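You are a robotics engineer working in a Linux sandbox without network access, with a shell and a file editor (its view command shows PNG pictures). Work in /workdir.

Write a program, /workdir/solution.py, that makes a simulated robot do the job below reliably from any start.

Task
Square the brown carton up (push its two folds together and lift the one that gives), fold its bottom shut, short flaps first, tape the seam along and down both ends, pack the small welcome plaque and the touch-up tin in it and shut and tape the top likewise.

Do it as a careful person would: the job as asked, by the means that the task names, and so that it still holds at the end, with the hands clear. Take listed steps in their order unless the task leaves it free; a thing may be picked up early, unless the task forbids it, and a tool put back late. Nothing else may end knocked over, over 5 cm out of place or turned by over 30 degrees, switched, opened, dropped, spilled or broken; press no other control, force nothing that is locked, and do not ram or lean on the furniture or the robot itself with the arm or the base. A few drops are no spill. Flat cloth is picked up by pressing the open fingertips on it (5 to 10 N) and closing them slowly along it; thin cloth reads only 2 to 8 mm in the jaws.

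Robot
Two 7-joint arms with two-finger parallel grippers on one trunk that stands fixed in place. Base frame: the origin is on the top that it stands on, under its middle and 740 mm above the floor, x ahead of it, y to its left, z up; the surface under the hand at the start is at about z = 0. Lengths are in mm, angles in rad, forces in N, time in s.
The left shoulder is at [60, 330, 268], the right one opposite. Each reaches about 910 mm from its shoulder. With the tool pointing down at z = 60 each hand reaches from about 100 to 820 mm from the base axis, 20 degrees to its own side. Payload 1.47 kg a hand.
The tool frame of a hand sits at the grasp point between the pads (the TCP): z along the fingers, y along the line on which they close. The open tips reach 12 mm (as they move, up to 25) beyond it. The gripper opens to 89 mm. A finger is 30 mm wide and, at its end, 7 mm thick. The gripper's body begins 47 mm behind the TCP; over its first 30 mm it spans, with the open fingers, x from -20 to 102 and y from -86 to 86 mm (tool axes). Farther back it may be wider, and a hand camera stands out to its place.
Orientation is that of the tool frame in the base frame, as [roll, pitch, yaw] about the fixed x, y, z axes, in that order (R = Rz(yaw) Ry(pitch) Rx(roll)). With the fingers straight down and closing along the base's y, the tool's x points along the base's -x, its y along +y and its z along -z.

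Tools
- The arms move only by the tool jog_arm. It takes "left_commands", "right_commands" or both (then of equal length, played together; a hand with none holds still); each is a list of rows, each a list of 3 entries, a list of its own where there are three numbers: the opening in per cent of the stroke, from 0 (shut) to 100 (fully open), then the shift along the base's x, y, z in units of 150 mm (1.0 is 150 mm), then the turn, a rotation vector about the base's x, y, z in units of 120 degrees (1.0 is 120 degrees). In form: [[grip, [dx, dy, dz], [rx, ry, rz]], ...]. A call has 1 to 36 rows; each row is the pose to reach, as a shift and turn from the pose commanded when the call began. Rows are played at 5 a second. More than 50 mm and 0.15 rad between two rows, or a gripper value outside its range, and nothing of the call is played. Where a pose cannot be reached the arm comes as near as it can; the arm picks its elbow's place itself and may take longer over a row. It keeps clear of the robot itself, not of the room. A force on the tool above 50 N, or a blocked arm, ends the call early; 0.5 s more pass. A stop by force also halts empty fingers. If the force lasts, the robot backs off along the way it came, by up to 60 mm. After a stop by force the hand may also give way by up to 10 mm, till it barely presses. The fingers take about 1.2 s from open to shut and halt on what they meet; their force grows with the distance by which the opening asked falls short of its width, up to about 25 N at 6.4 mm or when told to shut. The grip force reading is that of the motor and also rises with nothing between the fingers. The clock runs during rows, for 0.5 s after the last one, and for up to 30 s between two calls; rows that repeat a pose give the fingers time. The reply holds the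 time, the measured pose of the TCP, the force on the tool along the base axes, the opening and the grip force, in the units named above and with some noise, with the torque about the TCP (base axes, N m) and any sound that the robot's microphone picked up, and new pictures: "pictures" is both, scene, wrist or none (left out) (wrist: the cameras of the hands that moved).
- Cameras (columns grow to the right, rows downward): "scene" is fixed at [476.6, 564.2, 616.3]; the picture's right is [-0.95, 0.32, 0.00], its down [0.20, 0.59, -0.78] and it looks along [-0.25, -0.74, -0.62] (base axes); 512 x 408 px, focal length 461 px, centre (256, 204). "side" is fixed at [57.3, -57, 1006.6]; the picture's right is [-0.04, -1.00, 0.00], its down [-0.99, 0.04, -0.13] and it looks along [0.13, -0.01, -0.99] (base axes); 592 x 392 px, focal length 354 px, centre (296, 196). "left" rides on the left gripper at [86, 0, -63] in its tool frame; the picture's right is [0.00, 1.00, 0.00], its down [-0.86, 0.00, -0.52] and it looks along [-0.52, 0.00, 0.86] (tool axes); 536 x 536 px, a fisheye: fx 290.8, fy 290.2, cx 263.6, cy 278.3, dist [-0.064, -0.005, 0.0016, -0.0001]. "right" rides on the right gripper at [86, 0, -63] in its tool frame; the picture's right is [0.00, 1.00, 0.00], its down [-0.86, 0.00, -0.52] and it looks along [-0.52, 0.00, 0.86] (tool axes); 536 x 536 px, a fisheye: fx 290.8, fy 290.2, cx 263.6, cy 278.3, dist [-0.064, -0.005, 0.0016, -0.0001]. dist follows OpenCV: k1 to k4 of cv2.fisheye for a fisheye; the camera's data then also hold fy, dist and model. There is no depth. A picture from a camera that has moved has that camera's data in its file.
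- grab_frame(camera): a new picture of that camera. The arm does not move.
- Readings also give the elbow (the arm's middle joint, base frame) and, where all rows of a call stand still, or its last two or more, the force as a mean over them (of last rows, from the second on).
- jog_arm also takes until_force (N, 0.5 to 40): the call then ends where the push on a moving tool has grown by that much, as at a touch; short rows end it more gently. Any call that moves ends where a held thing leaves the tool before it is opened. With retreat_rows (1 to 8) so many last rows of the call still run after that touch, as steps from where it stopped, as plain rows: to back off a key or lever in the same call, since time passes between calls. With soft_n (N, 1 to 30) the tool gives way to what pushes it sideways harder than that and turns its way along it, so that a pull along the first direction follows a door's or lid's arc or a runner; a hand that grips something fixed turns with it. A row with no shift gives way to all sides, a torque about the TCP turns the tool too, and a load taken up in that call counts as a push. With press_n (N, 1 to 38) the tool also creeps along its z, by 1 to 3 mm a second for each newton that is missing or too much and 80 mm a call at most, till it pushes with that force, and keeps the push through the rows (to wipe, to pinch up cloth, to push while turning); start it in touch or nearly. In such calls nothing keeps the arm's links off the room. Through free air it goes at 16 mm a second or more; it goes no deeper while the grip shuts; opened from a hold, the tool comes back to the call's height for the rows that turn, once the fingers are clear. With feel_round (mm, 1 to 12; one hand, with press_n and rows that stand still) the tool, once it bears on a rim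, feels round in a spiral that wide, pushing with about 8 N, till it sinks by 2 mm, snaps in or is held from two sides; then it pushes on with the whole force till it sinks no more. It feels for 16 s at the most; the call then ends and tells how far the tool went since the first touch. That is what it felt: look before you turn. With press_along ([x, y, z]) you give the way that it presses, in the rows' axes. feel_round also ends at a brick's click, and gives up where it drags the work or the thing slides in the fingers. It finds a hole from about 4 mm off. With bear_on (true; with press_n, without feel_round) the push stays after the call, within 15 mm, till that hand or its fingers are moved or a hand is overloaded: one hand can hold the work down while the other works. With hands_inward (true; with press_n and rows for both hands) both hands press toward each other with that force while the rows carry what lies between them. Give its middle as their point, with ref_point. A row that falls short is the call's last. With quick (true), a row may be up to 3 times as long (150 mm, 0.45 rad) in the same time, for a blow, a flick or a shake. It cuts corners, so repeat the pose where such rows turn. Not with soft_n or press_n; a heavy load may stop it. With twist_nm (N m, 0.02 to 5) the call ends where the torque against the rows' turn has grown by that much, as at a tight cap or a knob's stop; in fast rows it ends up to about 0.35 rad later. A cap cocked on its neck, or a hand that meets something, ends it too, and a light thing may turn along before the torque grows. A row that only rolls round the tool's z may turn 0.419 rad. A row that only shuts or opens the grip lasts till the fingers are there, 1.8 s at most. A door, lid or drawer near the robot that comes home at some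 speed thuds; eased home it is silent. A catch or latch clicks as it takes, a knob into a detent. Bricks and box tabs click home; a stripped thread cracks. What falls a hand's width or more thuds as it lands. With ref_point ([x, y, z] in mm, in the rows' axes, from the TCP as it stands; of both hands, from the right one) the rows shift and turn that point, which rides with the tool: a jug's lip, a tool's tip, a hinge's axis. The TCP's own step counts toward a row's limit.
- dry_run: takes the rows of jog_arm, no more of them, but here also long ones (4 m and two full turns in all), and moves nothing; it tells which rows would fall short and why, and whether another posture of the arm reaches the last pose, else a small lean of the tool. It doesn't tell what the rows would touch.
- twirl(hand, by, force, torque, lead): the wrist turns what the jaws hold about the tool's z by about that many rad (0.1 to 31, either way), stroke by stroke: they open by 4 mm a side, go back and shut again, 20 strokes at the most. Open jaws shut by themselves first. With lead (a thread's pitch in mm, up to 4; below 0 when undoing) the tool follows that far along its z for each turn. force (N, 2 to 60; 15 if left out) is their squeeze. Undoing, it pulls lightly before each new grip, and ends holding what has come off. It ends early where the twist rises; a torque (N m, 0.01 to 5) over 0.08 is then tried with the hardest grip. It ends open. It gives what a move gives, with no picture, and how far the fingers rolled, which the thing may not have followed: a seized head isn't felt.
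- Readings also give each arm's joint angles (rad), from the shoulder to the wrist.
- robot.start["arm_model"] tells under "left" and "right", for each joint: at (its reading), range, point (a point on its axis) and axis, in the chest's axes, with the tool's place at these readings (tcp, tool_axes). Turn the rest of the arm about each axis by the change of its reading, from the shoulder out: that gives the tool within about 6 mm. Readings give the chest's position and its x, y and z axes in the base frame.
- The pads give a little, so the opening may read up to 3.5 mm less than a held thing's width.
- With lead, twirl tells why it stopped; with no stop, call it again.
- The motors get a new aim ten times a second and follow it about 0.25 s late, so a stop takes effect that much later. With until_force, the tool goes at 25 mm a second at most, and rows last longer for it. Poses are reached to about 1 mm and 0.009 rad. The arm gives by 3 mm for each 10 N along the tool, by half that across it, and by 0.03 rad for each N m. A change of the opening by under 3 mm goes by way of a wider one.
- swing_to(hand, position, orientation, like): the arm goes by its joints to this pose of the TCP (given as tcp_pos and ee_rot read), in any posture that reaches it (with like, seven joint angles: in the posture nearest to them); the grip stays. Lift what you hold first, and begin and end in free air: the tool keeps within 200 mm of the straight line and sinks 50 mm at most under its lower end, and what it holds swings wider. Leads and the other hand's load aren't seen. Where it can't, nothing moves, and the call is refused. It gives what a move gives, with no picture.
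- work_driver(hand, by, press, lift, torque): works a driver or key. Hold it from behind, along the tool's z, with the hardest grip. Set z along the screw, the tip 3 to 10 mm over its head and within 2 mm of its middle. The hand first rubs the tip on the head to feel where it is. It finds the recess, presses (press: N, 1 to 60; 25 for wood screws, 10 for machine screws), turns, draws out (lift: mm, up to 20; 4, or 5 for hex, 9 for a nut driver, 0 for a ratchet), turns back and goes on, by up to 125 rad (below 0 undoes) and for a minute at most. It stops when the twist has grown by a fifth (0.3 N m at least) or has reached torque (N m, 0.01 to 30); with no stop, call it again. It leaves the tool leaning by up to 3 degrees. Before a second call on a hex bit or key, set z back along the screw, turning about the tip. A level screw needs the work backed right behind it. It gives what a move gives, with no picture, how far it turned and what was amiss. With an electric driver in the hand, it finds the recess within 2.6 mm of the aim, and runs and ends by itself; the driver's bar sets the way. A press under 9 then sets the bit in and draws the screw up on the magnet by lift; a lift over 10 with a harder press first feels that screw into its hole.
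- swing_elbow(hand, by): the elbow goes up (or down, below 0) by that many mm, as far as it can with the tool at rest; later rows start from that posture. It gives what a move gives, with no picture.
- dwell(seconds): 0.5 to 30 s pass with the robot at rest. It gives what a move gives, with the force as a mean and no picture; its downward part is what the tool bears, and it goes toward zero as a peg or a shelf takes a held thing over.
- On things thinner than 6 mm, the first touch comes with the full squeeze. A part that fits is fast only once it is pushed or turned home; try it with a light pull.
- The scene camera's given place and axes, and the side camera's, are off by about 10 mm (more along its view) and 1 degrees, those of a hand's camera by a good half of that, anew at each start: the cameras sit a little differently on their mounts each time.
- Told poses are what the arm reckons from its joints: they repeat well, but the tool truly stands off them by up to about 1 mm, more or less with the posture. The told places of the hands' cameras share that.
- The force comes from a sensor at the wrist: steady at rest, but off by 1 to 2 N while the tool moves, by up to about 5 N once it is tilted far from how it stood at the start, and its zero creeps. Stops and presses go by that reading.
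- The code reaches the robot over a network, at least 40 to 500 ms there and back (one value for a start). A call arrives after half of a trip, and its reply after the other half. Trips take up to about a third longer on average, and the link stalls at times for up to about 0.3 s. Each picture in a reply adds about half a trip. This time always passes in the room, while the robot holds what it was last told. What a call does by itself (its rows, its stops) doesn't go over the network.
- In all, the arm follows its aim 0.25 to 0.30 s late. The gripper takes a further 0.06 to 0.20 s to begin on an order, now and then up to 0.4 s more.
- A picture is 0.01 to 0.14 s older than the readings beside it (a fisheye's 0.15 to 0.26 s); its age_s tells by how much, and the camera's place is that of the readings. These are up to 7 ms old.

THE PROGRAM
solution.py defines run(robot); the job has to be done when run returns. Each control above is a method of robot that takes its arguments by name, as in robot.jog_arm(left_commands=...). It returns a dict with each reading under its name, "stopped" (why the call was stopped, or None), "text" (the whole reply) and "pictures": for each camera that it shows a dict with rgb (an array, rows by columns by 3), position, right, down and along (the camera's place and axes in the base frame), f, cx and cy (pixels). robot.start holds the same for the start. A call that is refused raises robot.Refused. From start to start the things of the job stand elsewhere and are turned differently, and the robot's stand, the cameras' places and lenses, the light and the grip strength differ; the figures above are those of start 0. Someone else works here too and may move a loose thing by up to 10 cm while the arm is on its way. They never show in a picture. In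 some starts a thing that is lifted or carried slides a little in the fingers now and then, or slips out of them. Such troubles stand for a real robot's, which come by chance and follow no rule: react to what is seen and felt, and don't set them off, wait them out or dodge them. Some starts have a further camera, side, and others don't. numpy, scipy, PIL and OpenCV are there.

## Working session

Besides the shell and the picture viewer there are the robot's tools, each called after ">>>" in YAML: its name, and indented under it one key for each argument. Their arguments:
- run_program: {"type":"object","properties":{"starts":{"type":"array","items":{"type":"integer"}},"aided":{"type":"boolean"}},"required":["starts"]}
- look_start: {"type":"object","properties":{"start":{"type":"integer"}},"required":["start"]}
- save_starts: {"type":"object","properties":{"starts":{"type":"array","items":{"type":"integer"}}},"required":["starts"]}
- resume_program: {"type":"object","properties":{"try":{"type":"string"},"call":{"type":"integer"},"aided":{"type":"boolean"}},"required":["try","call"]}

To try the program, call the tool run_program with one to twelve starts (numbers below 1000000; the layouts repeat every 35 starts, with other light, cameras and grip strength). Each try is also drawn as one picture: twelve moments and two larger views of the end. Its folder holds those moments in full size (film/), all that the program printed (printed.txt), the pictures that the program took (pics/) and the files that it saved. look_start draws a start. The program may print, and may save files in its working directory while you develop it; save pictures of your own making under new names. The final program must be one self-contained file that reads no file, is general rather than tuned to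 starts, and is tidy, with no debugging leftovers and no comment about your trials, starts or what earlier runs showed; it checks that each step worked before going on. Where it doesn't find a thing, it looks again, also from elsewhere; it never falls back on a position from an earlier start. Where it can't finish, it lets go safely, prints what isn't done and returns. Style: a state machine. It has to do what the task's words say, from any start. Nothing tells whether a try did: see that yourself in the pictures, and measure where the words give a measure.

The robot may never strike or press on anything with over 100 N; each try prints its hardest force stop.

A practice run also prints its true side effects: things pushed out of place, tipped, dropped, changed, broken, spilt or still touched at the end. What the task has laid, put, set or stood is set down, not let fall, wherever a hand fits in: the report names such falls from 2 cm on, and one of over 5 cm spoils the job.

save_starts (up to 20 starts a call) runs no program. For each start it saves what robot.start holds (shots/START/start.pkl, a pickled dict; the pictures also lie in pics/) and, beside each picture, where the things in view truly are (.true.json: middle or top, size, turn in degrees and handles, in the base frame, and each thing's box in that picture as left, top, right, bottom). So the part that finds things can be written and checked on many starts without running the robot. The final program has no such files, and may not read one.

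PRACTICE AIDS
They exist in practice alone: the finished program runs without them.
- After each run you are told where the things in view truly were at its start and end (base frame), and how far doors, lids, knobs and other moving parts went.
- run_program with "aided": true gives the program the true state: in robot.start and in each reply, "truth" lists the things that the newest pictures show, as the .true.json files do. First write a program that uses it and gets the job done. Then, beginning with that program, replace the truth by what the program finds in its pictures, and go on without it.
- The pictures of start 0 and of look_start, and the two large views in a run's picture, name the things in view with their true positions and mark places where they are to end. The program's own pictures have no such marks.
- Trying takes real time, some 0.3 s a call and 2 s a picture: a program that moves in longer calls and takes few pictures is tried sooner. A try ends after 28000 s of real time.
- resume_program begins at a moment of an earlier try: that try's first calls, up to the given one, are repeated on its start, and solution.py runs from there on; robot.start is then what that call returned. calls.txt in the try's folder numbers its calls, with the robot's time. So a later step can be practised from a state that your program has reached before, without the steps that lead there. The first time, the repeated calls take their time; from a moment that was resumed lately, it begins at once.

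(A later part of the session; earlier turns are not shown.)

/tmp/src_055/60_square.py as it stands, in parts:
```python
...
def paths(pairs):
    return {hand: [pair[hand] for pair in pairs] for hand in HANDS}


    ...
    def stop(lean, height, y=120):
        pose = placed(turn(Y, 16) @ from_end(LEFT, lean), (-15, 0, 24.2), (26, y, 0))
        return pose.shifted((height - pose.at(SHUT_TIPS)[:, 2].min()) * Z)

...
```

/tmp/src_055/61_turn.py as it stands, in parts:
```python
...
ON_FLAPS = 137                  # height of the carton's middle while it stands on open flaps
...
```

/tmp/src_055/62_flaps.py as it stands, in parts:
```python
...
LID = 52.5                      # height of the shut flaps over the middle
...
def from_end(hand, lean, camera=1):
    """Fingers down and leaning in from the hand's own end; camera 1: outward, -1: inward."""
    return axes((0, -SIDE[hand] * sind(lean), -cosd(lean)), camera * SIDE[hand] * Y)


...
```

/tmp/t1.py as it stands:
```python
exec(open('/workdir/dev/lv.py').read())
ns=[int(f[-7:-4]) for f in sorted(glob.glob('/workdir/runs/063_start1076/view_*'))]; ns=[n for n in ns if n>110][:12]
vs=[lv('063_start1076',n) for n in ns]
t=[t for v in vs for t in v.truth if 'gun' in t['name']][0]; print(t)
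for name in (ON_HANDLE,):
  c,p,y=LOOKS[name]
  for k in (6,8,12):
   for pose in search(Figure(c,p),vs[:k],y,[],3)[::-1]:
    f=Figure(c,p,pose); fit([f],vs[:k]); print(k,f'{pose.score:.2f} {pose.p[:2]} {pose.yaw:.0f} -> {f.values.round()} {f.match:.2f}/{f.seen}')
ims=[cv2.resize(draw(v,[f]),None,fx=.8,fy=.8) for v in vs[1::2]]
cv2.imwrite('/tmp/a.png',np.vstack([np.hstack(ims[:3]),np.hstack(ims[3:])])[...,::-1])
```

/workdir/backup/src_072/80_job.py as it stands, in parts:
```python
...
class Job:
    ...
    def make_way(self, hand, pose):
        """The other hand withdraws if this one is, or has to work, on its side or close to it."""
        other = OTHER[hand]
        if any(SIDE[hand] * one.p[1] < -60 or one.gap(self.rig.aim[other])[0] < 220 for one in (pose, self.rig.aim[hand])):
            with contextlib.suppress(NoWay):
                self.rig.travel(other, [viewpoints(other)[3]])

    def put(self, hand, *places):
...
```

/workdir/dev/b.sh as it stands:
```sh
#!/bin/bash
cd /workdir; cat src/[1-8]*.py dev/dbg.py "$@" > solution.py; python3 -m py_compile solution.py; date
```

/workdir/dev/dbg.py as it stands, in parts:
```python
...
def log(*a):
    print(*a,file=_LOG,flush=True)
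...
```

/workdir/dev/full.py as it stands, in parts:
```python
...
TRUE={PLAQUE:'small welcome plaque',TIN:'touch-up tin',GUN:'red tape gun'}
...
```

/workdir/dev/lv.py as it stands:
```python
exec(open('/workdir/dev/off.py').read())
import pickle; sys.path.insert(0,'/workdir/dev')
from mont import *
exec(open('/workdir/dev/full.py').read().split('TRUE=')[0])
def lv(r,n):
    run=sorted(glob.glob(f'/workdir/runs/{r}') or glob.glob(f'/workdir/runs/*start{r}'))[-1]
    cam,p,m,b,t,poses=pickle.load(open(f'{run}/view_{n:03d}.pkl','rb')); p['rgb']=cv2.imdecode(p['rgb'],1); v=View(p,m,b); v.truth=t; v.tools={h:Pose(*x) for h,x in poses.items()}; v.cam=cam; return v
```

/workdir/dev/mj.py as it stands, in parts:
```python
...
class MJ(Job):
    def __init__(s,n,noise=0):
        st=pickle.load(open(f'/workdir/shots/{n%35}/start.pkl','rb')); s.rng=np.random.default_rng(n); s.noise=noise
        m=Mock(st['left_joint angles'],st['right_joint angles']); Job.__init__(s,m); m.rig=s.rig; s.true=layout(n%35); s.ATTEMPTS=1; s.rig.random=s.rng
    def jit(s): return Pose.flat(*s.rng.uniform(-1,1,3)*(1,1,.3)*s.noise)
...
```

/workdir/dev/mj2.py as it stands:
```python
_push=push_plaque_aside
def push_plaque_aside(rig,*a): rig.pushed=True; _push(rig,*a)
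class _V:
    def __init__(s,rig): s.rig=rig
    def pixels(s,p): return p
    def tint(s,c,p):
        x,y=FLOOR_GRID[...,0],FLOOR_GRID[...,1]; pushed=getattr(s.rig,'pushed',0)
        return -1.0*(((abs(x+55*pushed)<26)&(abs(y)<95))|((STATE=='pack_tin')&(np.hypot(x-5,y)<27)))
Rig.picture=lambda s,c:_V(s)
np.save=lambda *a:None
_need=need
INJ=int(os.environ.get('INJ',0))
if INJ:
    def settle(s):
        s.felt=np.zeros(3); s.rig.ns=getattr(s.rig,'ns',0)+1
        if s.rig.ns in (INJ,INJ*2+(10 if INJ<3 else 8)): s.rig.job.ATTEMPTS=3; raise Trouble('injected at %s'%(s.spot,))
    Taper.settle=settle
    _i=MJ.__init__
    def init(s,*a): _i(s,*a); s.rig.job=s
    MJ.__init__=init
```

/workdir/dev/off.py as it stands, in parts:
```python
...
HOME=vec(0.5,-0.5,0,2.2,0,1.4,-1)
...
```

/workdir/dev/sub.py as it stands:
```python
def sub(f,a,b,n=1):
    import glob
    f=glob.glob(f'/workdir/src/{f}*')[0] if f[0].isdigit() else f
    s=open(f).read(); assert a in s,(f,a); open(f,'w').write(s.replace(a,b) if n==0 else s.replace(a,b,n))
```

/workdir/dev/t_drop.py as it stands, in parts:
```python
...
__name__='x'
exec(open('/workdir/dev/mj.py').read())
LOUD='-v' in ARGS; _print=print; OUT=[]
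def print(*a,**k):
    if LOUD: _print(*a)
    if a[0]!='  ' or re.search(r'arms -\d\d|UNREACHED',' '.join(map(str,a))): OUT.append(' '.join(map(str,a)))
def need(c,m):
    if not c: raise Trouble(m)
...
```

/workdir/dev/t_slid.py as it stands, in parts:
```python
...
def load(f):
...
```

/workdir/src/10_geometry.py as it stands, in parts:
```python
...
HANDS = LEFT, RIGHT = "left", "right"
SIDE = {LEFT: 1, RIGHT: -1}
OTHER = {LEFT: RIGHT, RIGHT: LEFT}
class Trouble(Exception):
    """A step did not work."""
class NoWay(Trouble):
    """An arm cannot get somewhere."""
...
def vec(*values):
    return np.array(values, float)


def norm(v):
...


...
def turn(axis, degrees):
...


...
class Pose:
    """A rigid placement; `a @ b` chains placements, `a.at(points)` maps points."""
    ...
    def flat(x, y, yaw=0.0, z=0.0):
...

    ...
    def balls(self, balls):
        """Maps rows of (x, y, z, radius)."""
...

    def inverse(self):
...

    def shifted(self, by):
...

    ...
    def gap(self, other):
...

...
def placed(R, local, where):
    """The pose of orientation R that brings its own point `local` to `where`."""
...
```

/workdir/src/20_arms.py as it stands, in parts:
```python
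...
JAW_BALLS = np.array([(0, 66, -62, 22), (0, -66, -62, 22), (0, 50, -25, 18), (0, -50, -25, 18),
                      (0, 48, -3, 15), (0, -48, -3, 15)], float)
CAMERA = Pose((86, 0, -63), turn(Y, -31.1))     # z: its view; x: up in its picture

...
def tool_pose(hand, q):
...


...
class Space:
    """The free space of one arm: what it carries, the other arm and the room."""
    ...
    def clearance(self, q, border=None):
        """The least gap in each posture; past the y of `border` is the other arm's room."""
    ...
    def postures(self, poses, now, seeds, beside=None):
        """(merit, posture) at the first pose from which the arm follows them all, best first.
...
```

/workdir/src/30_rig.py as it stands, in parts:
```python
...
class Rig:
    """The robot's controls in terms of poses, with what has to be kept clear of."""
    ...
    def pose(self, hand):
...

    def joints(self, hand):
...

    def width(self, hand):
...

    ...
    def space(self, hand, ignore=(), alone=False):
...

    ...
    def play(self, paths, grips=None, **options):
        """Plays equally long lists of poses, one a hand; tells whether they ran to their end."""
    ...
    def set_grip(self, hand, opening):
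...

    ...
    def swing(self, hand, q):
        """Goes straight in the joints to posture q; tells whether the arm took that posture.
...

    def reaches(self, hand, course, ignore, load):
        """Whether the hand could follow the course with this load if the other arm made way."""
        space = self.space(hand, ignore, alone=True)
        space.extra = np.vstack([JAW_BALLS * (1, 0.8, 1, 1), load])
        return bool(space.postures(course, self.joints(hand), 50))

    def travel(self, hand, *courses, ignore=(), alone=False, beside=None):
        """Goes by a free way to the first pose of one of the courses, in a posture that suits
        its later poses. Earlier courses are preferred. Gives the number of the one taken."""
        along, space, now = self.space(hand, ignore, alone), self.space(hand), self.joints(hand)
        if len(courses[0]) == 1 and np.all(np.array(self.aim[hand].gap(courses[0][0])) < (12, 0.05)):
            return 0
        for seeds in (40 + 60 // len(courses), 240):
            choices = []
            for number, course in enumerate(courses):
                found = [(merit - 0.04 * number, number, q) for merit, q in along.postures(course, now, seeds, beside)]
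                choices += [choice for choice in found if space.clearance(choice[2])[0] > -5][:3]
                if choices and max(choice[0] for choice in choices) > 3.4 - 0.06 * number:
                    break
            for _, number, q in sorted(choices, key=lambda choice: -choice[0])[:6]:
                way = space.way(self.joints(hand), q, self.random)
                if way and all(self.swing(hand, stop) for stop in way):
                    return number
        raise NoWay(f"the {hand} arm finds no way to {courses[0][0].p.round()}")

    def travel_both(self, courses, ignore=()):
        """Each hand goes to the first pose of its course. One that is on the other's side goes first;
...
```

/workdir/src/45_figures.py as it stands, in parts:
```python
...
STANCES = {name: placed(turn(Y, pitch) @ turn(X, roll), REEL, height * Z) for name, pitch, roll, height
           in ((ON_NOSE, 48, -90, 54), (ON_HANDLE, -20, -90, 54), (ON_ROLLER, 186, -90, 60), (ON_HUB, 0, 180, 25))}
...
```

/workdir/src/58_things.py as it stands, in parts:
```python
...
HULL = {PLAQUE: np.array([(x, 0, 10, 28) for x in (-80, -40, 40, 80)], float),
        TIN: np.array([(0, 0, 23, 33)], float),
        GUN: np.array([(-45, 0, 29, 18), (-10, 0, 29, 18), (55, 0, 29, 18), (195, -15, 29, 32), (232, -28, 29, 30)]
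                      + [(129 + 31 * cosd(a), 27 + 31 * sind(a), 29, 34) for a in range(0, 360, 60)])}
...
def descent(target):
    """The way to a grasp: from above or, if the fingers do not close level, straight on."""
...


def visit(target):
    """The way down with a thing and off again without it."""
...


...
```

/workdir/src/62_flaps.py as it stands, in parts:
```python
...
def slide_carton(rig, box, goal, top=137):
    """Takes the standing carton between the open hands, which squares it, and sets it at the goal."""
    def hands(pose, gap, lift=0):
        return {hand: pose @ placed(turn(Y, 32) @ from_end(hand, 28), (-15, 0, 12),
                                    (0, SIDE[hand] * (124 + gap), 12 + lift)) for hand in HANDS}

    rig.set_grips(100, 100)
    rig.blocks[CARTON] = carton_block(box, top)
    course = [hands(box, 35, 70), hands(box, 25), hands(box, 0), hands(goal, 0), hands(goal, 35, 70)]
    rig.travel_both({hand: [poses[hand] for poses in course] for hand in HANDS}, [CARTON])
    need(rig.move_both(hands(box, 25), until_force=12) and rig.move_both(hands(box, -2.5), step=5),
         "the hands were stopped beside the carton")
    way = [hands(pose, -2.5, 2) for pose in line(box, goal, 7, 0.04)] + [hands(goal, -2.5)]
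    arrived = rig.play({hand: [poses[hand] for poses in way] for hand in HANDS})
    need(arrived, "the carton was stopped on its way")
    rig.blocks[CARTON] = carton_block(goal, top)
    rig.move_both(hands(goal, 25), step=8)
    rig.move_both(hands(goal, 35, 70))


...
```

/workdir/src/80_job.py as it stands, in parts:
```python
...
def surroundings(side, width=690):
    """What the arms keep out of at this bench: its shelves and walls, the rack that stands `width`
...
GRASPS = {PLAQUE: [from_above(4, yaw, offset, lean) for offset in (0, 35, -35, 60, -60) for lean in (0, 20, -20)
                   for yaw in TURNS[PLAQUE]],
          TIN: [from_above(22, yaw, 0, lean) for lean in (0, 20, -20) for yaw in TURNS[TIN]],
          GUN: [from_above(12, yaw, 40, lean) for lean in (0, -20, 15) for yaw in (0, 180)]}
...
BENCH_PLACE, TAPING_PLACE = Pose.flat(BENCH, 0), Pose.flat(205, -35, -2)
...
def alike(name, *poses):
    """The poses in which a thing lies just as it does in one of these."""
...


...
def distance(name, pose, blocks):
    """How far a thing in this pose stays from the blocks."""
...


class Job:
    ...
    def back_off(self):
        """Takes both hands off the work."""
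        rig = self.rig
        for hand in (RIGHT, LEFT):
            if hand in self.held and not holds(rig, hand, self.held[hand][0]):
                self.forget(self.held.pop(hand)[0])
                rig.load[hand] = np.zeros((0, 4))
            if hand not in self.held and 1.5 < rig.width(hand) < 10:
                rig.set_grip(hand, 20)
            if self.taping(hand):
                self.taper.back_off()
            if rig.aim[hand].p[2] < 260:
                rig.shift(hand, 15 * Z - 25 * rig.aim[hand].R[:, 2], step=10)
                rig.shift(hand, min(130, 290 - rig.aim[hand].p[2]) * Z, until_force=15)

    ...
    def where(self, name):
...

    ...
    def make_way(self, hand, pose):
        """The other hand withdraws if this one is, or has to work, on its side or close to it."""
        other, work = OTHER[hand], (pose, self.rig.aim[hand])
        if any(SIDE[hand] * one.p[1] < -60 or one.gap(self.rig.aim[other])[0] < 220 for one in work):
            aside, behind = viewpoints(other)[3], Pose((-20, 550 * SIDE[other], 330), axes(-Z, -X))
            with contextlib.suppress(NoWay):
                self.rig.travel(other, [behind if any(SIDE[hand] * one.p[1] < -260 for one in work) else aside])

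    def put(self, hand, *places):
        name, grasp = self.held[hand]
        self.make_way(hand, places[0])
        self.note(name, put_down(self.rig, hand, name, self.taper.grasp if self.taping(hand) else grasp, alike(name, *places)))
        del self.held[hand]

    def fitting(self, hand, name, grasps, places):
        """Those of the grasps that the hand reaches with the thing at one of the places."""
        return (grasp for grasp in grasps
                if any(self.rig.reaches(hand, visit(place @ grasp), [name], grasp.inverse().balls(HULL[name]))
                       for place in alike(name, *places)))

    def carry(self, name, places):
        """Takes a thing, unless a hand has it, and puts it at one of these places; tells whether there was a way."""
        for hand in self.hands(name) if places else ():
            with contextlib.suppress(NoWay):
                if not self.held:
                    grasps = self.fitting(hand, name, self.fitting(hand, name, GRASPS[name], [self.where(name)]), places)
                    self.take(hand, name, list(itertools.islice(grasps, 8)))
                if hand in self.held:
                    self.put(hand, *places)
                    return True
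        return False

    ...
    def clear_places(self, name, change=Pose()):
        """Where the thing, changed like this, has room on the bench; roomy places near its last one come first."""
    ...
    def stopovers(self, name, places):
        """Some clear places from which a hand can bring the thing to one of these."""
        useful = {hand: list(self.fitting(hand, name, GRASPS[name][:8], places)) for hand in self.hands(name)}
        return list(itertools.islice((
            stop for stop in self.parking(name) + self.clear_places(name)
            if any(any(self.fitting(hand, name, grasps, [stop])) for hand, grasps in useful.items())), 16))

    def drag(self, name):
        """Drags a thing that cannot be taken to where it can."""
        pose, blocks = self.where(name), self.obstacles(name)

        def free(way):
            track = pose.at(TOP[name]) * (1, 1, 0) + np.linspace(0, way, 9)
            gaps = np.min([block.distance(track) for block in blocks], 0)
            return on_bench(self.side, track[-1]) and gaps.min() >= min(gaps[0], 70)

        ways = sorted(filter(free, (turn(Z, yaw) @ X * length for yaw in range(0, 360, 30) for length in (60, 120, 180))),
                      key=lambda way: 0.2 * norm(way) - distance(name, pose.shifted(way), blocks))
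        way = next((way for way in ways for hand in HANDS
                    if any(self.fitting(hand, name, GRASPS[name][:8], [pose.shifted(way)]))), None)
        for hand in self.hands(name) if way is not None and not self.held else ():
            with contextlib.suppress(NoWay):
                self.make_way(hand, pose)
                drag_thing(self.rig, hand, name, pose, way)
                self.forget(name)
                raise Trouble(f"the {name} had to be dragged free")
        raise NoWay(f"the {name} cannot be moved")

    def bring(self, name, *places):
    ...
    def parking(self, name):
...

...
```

```bash
cd /workdir && cat > /tmp/ed.py <<'EOF'
exec(open('dev/sub.py').read())
sub('30','''                way = space.way(self.joints(hand), q, self.random)
                if way and all(self.swing(hand, stop) for stop in way):
                    return number
''','''                if self.assume(hand, q):
                    return number
''')
sub('30','''    def reaches(''','''    def assume(self, hand, q):
        """Goes by a free way to posture q; tells whether the arm got there."""
        way = self.space(hand).way(self.joints(hand), q, self.random)
        return bool(way) and all(self.swing(hand, stop) for stop in way)

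    def reaches(''')
sub('20','''LINKS = ''','''WITHDRAWN = vec(0.6, -0.7, -0.85, 1.9, -0.6, 2.0, -2.0)       # leaves the other arm the most room
LINKS = ''')
s=open('src/80_job.py').read()
a=s.index('        other, work = OTHER[hand]'); b=s.index('    def put(')
s=s[:a]+'''        other = OTHER[hand]
        if any(SIDE[hand] * one.p[1] < -60 or one.gap(self.rig.aim[other])[0] < 220 for one in (pose, self.rig.aim[hand])):
            self.rig.assume(other, WITHDRAWN)

'''+s[b:]
open('src/80_job.py','w').write(s)
sub('80','''            stop for stop in self.parking(name) + self.clear_places(name)
            if any(any(''','''            stop for stop in self.parking(name) + self.clear_places(name)
            if (self.held or stop.gap(self.lying[name])[0] > 60) and any(any(''')
sub('80','for length in (60, 120, 180))','for length in (80, 160, 240))')
sub('80','''        way = next((way for way in ways for hand in HANDS
                    if any(self.fitting(hand, name, GRASPS[name][:8], [pose.shifted(way)]))), None)
        for hand in self.hands(name) if way is not None and not self.held else ():
''','''        need(ways and not self.held, f"the {name} cannot be moved")
        way = next((way for way in ways for hand in HANDS
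                    if any(self.fitting(hand, name, GRASPS[name][:8], [pose.shifted(way)]))), ways[0])
        for hand in self.hands(name):
''')
sub('80','''                raise Trouble(f"the {name} had to be dragged free")
        raise NoWay(f"the {name} cannot be moved")
''','''                raise Trouble(f"the {name} had to be dragged free")
''')
EOF
python3 /tmp/ed.py; export OMP_NUM_THREADS=1; (timeout 570 python3 dev/t_drop.py "[162,168,202,82,92,148,34]+list(range(204,300,2))" > /tmp/d0.txt 2>&1 &); cat > /tmp/t.py <<'EOF'
exec(open('/workdir/dev/off.py').read())
print(tool_pose(LEFT,WITHDRAWN).p,tool_pose(LEFT,WITHDRAWN).R,[Space(h,JAW_BALLS,None,sum(surroundings(s).values(),[])).clearance(WITHDRAWN) for h in HANDS for s in (1,-1)])
def hands(pose,gap,lift,tilt,lean,dx): return {hand: pose @ placed(turn(Y, tilt) @ from_end(hand, lean), (-15, 0, 12),(dx, SIDE[hand] * (124 + gap), 12 + lift)) for hand in HANDS}
V=[(32,28,0),(50,28,30),(45,15,30),(10,28,0),(0,20,-30)]
for z in (ON_FLAPS,LID):
  for x,y,yaw in [(138,-29,-23),(150,30,15),(150,-100,0),(170,100,0),(205,-130,0),(245,100,0),(245,-100,10),(300,0,0),(290,-70,-15),(205,-35,30),(205,-35,-35)]:
    box=Pose.flat(x,y,yaw,z); goal=BENCH_PLACE.shifted(z*Z); r=[]
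    for v in V:
        c=[hands(box,35,70,*v),hands(box,25,0,*v),hands(box,0,0,*v),hands(goal,0,0,*v),hands(goal,35,70,*v)]
        r.append(''.join(h[0] if Space(h,JAW_BALLS,None,sum(surroundings(1).values(),[])).postures([p[h] for p in c],HOME,100,[p[OTHER[h]] for p in c]) else '-' for h in HANDS))
    print(z,x,y,yaw,*r)
EOF
python3 /tmp/t.py
```

```text
[263.45 580.88 376.91] [[-0.19 -0.94 -0.28]
 [-0.98  0.2   0.02]
 [ 0.03  0.28 -0.96]] [array([162.9]), array([21.21]), array([51.71]), array([162.9])]
137 138 -29 -23 l- l- l- l- l-
137 150 30 15 -r -- -- -r -r
137 150 -100 0 l- l- l- l- l-
137 170 100 0 -r l- l- -r -r
137 205 -130 0 lr l- l- l- l-
137 245 100 0 lr l- l- lr -r
137 245 -100 10 l- l- l- lr lr
137 300 0 0 l- l- l- lr lr
137 290 -70 -15 -r -- -- lr l-
137 205 -35 30 -- -- l- -r lr
137 205 -35 -35 l- -- -- l- l-
52.5 138 -29 -23 l- l- l- l- --
52.5 150 30 15 -r -- -- -r --
52.5 150 -100 0 l- l- l- -- --
52.5 170 100 0 -r l- l- -r --
52.5 205 -130 0 lr l- l- l- --
52.5 245 100 0 lr l- l- lr --
52.5 245 -100 10 lr l- l- lr --
52.5 300 0 0 l- l- l- lr --
52.5 290 -70 -15 -r -- -- -- --
52.5 205 -35 30 -- -- l- -r --
52.5 205 -35 -35 -- -- -- l- --
```

```bash
cd /workdir && python3 - <<'EOF'
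import glob,re,numpy as np
n=0
for f in sorted(glob.glob('runs/0[5-7]*/log.txt')):
    L=open(f).read(); st=None
    if 'STATE survey' in L: n+=1
    for l in L.split('\n'):
        if l.startswith('STATE'): st=l.split()[1]
        m=re.match(r'SEE box \[(.*?)\] match ([\d.]+)',l)
        if m and float(m[2])>.65:
            v=[float(x) for x in m[1].split()]
            if len(v)>4 and min(np.hypot(v[0]-245,v[1]),np.hypot(v[0]-205,v[1]+35))>30 or len(v)>4 and abs(v[2])>10: print(f[5:19],st,v[:3])
print(n)
EOF
```

```text
053_start1050/ tack [218.0, 18.0, -2.0]
053_start1051/ tack [218.0, 33.0, -1.0]
053_start1053/ tack [219.0, 25.0, 0.0]
053_start1054/ tack [218.0, 26.0, -1.0]
053_start1055/ tack [219.0, 31.0, -1.0]
053_start1058/ tack [251.0, 104.0, 3.0]
074_start1138/ tack [137.0, -30.0, -23.0]
074_start1138/ tack [137.0, -30.0, -23.0]
074_start1138/ tack [137.0, -30.0, -23.0]
074_start1138/ tack [137.0, -30.0, -23.0]
074_start1138/ tack [137.0, -30.0, -23.0]
074_start1138/ tack [137.0, -30.0, -23.0]
074_start1138/ tack [137.0, -30.0, -23.0]
074_start1138/ tack [137.0, -30.0, -23.0]
48
```

```bash
cd /workdir && cat > /tmp/ed.py <<'EOF'
exec(open('dev/sub.py').read())
sub('20','vec(0.6, -0.7, -0.85, 1.9, -0.6, 2.0, -2.0)','vec(0.65, -0.7, -0.8, 1.9, -0.55, 2.0, -2.0)')
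sub('62','''        return {hand: pose @ placed(turn(Y, 32) @ from_end''','''        return {hand: pose @ placed(turn(Y, tilt) @ from_end''')
sub('62','''    course = [hands(box, 35, 70), hands(box, 25), hands(box, 0), hands(goal, 0), hands(goal, 35, 70)]
    rig.travel_both({hand: [poses[hand] for poses in course] for hand in HANDS}, [CARTON])
''','''    tilt = 32 if box.p[0] - 0.4 * box.p[1] < 270 else 10        # less where the leaflet's stand is close
    rig.travel_both(paths([hands(box, 35, 70), hands(box, 25), hands(box, 0), hands(goal, 0), hands(goal, 35, 70)]), [CARTON])
''')
sub('62','''    arrived = rig.play({hand: [poses[hand] for poses in way] for hand in HANDS})
    need(arrived, "the carton was stopped on its way")''','''    need(rig.play(paths(way)), "the carton was stopped on its way")''')
EOF
python3 /tmp/ed.py; head -2 /tmp/t.py > /tmp/t1.py; python3 /tmp/t1.py; sleep 400; cat /tmp/d0.txt | wc -l; cat /tmp/d0.txt | awk 'NR<8 || NF>13 || /FAIL/ || /[3-9][0-9]s/' | cut -c1-220
```

```text
[284.1  546.43 386.12] [[-0.29 -0.92 -0.25]
 [-0.96  0.29  0.03]
 [ 0.05  0.25 -0.97]] [array([163.16]), array([48.1]), array([63.91]), array([163.16])]
10
ok   162  gun [161. 195.] -123 r:gun r:gun 6s 0
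ok   168  gun [282. 319.] -76 r:gun r:gun 3s 0
ok   202  gun [ 228. -282.] -31 r:drag r:gun r:gun 7s 1 the tape gun had to be dragged free
ok   82  roller [ 156. -228.] 147 r:drag r:roller r:roller r:gun r:gun 79s 1 the tape gun on its roller had to be dragged free
ok   92  hub [184. 220.] 14 r:drag r:hub r:nose r:gun 260s 2 the tape gun on its hub had to be dragged free the tape gun is not to be seen
ok   148  hub [ 193. -278.] -13 r:drag r:hub r:hub r:nose r:gun 37s 1 the tape gun on its hub had to be dragged free
ok   34 T gun [ 301. -278.] 13 l:gun r:gun 2s 0
ok   206  handle [ 132. -278.] -50 l:drag r:handle r:gun r:gun 14s 1 the tape gun on its handle had to be dragged free
```

```bash
cd /workdir && export OMP_NUM_THREADS=1; pkill -f t_drop; (python3 dev/mj.py 2 $(seq 0 34) > /tmp/mj.txt 2>&1 &); rm -f /tmp/ways/*; timeout 200 python3 -u dev/t_drop.py "[92,210]" -s -n -k 2>&1 | cut -c1-300
```

```text
     r:drag tape gun on its hub [264. 220.  25.] 14 [80.  0.  0.]
92 right 17 [ 1.36  0.41  0.02  1.78 -0.01  0.95 -2.  ] [-0.27  0.59 -1.79  2.7   1.03  2.36  2.52] [170. 224. 131.] [ 195. -522.  238.] [[91.0, 210.0], [84.0, 89.0]] [36. 68.] [[364.0, 255.0], [259.0, 55.0]]
92 right 17 [ 1.36  0.41  0.02  1.78 -0.01  0.95 -2.  ] [-0.12  0.81 -0.85  1.72 -0.26  2.23  1.66] [170. 224. 131.] [ 194. -598.  238.] [[91.0, 210.0], [84.0, 155.0]] [36. 10.] [[364.0, 255.0], [186.0, 55.0]]
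   NoWay right ['bring', 'carry', 'take'] 1 [ 227. -443.  101.] [ 0.08 -0.02 -1.  ] [(0.1, 25.0, 0.13), (0.1, 25.0, 0.13)] 0s
   NoWay right ['bring', 'carry', 'take'] 1 [ 227. -443.  101.] [ 0.08 -0.02 -1.  ] [(0.1, 25.0, 0.13), (0.1, 25.0, 0.13)] 0s
     r:drag tape gun on its nose [  21. -564.   54.] 166 [-207.85 -120.      0.  ]
     r:nose tape gun [ 259. -573.   29.] 169
   NoWay right ['goal', 'fetch', 'take'] 1 [ 356. -565.   31.] [-0.73  0.14 -0.67] [(0.42, -18.0, 0.04), (0.42, -18.0, 0.04)] 0s
     r:gun tape gun [ 185. -521.   29.] 8
ok   210  nose [ 229. -444.] 166 r:drag r:nose r:gun r:gun 8s 1 the tape gun on its nose had to be dragged free
```

```bash
cd /workdir && python3 - <<'EOF'
exec(open('dev/sub.py').read())
sub('80','0.2 * norm(way) - distance(name, pose.shifted(way), blocks))','0.3 * norm(way) - min(distance(name, pose.shifted(way), blocks), 70))')
EOF
sleep 420; cat /tmp/mj.txt | cut -c1-150
```

```text
start 0 ended in make_room top calls 227 swings 101 carried 530 cpu 17
start 1 ended in make_room top calls 231 swings 105 carried 506 cpu 20
start 2 ended in make_room top calls 231 swings 105 carried 502 cpu 18
start 3 ended in make_room top calls 229 swings 103 carried 505 cpu 16
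start 4 ended in make_room top calls 231 swings 105 carried 507 cpu 19
start 5 ended in make_room top calls 236 swings 110 carried 489 cpu 20
start 6 ended in make_room top calls 239 swings 113 carried 487 cpu 21
start 7 ended in make_room top calls 226 swings 100 carried 478 cpu 14
clear_bench (bottom): the plaque had to be dragged free
start 8 ended in clear_bench bottom calls 16 swings 9 carried 0 cpu 18
start 9 ended in make_room top calls 227 swings 101 carried 475 cpu 19
start 10 ended in make_room top calls 225 swings 99 carried 516 cpu 18
start 11 ended in make_room top calls 234 swings 108 carried 465 cpu 20
clear_bench (bottom): the plaque had to be dragged free
start 12 ended in clear_bench bottom calls 14 swings 8 carried 0 cpu 18
start 13 ended in make_room top calls 230 swings 104 carried 507 cpu 16
start 14 ended in make_room top calls 221 swings 95 carried 494 cpu 15
start 15 ended in make_room top calls 238 swings 112 carried 490 cpu 17
start 16 ended in make_room top calls 277 swings 132 carried 506 cpu 25
start 17 ended in make_room top calls 238 swings 102 carried 487 cpu 18
start 18 ended in make_room top calls 242 swings 116 carried 512 cpu 18
start 19 ended in make_room top calls 224 swings 98 carried 487 cpu 16
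start 20 ended in make_room top calls 227 swings 101 carried 475 cpu 16
start 21 ended in make_room top calls 245 swings 109 carried 515 cpu 21
start 22 ended in make_room top calls 249 swings 113 carried 503 cpu 18
start 23 ended in make_room top calls 236 swings 110 carried 488 cpu 21
start 24 ended in make_room top calls 225 swings 99 carried 500 cpu 15
```

```bash
cd /workdir && pkill -f mj.py; cat > /tmp/ed.py <<'EOF'
exec(open('dev/sub.py').read())
s=open('src/80_job.py').read()
a=s.index('    def fitting('); b=s.index('    def carry(')
s=s[:a]+'''    def to_take(self, hand, name, pose, grasps):
        """Those of the grasps with which the hand can take the thing in this pose."""
        return (grasp for grasp in grasps if self.rig.reaches(hand, descent(pose @ grasp), [name], NO_LOAD))

    def to_put(self, hand, name, places, grasps):
        """Those of the grasps with which the hand can put the thing at one of these places."""
        return (grasp for grasp in grasps
                if any(self.rig.reaches(hand, visit(place @ grasp), [name], grasp.inverse().balls(HULL[name]))
                       for place in alike(name, *places)))

'''+s[b:]
open('src/80_job.py','w').write(s)
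sub('80','self.fitting(hand, name, self.fitting(hand, name, GRASPS[name], [self.where(name)]), places)','self.to_put(hand, name, places, self.to_take(hand, name, self.where(name), GRASPS[name]))')
sub('80','self.fitting(hand, name, GRASPS[name][:8], places)','self.to_put(hand, name, places, GRASPS[name][:8])')
sub('80','self.fitting(hand, name, grasps, [stop])','self.to_take(hand, name, stop, grasps)')
sub('80','self.fitting(hand, name, GRASPS[name][:8], [pose.shifted(way)])','self.to_take(hand, name, pose.shifted(way), GRASPS[name][:8])')
sub('20','CAMERA = ','NO_LOAD = np.zeros((0, 4))\nCAMERA = ')
for f in ('30','58','80'): sub(f,'np.zeros((0, 4))','NO_LOAD',0)
sub('/workdir/dev/mj.py','s.ATTEMPTS=1','s.ATTEMPTS=2')
EOF
python3 /tmp/ed.py; export OMP_NUM_THREADS=1; (python3 dev/mj.py 2 $(seq 0 17) > /tmp/mj.txt 2>&1 &); python3 dev/mj.py 2 $(seq 18 34) > /tmp/mj2.txt 2>&1; sleep 40; cat /tmp/mj.txt /tmp/mj2.txt | grep -v "ended in inspect_tape top" | cut -c1-150;  cat /tmp/mj.txt /tmp/mj2.txt | grep -c "ended in inspect_tape top"
```

```text
35
```

```bash
cd /workdir && cat > dev/x_inject.py <<'EOF'
# lets the carried thing go at random swings (practice only)
_swing=Rig.swing
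def swing(s,hand,q):
    if not hasattr(s,'dice'): s.dice=np.random.default_rng(int(abs(s.robot.start['left_tcp_pos'][0]*10+s.robot.start['pictures']['left']['rgb'].sum()))); s.drops=0
    if len(s.load[hand])>8 and s.width(hand)>10 and s.drops<2 and s.dice.random()<0.13:
        s.drops+=1; _swing(s,hand,s.joints(hand)+s.dice.random()*(q-s.joints(hand))); log('DROP',s.robot.n,s.aim[hand].p.round()); print('DROP',s.robot.n,s.aim[hand].p.round())
        s.set_grip(hand,45); s.set_grip(hand,0); need(s.width(hand)>10,'dropped')
    return _swing(s,hand,q)
Rig.swing=swing
TRUE.update({n:'red tape gun' for n in STANCES})
EOF
dev/b.sh dev/full.py dev/x_inject.py
```

```text
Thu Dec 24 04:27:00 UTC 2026
```

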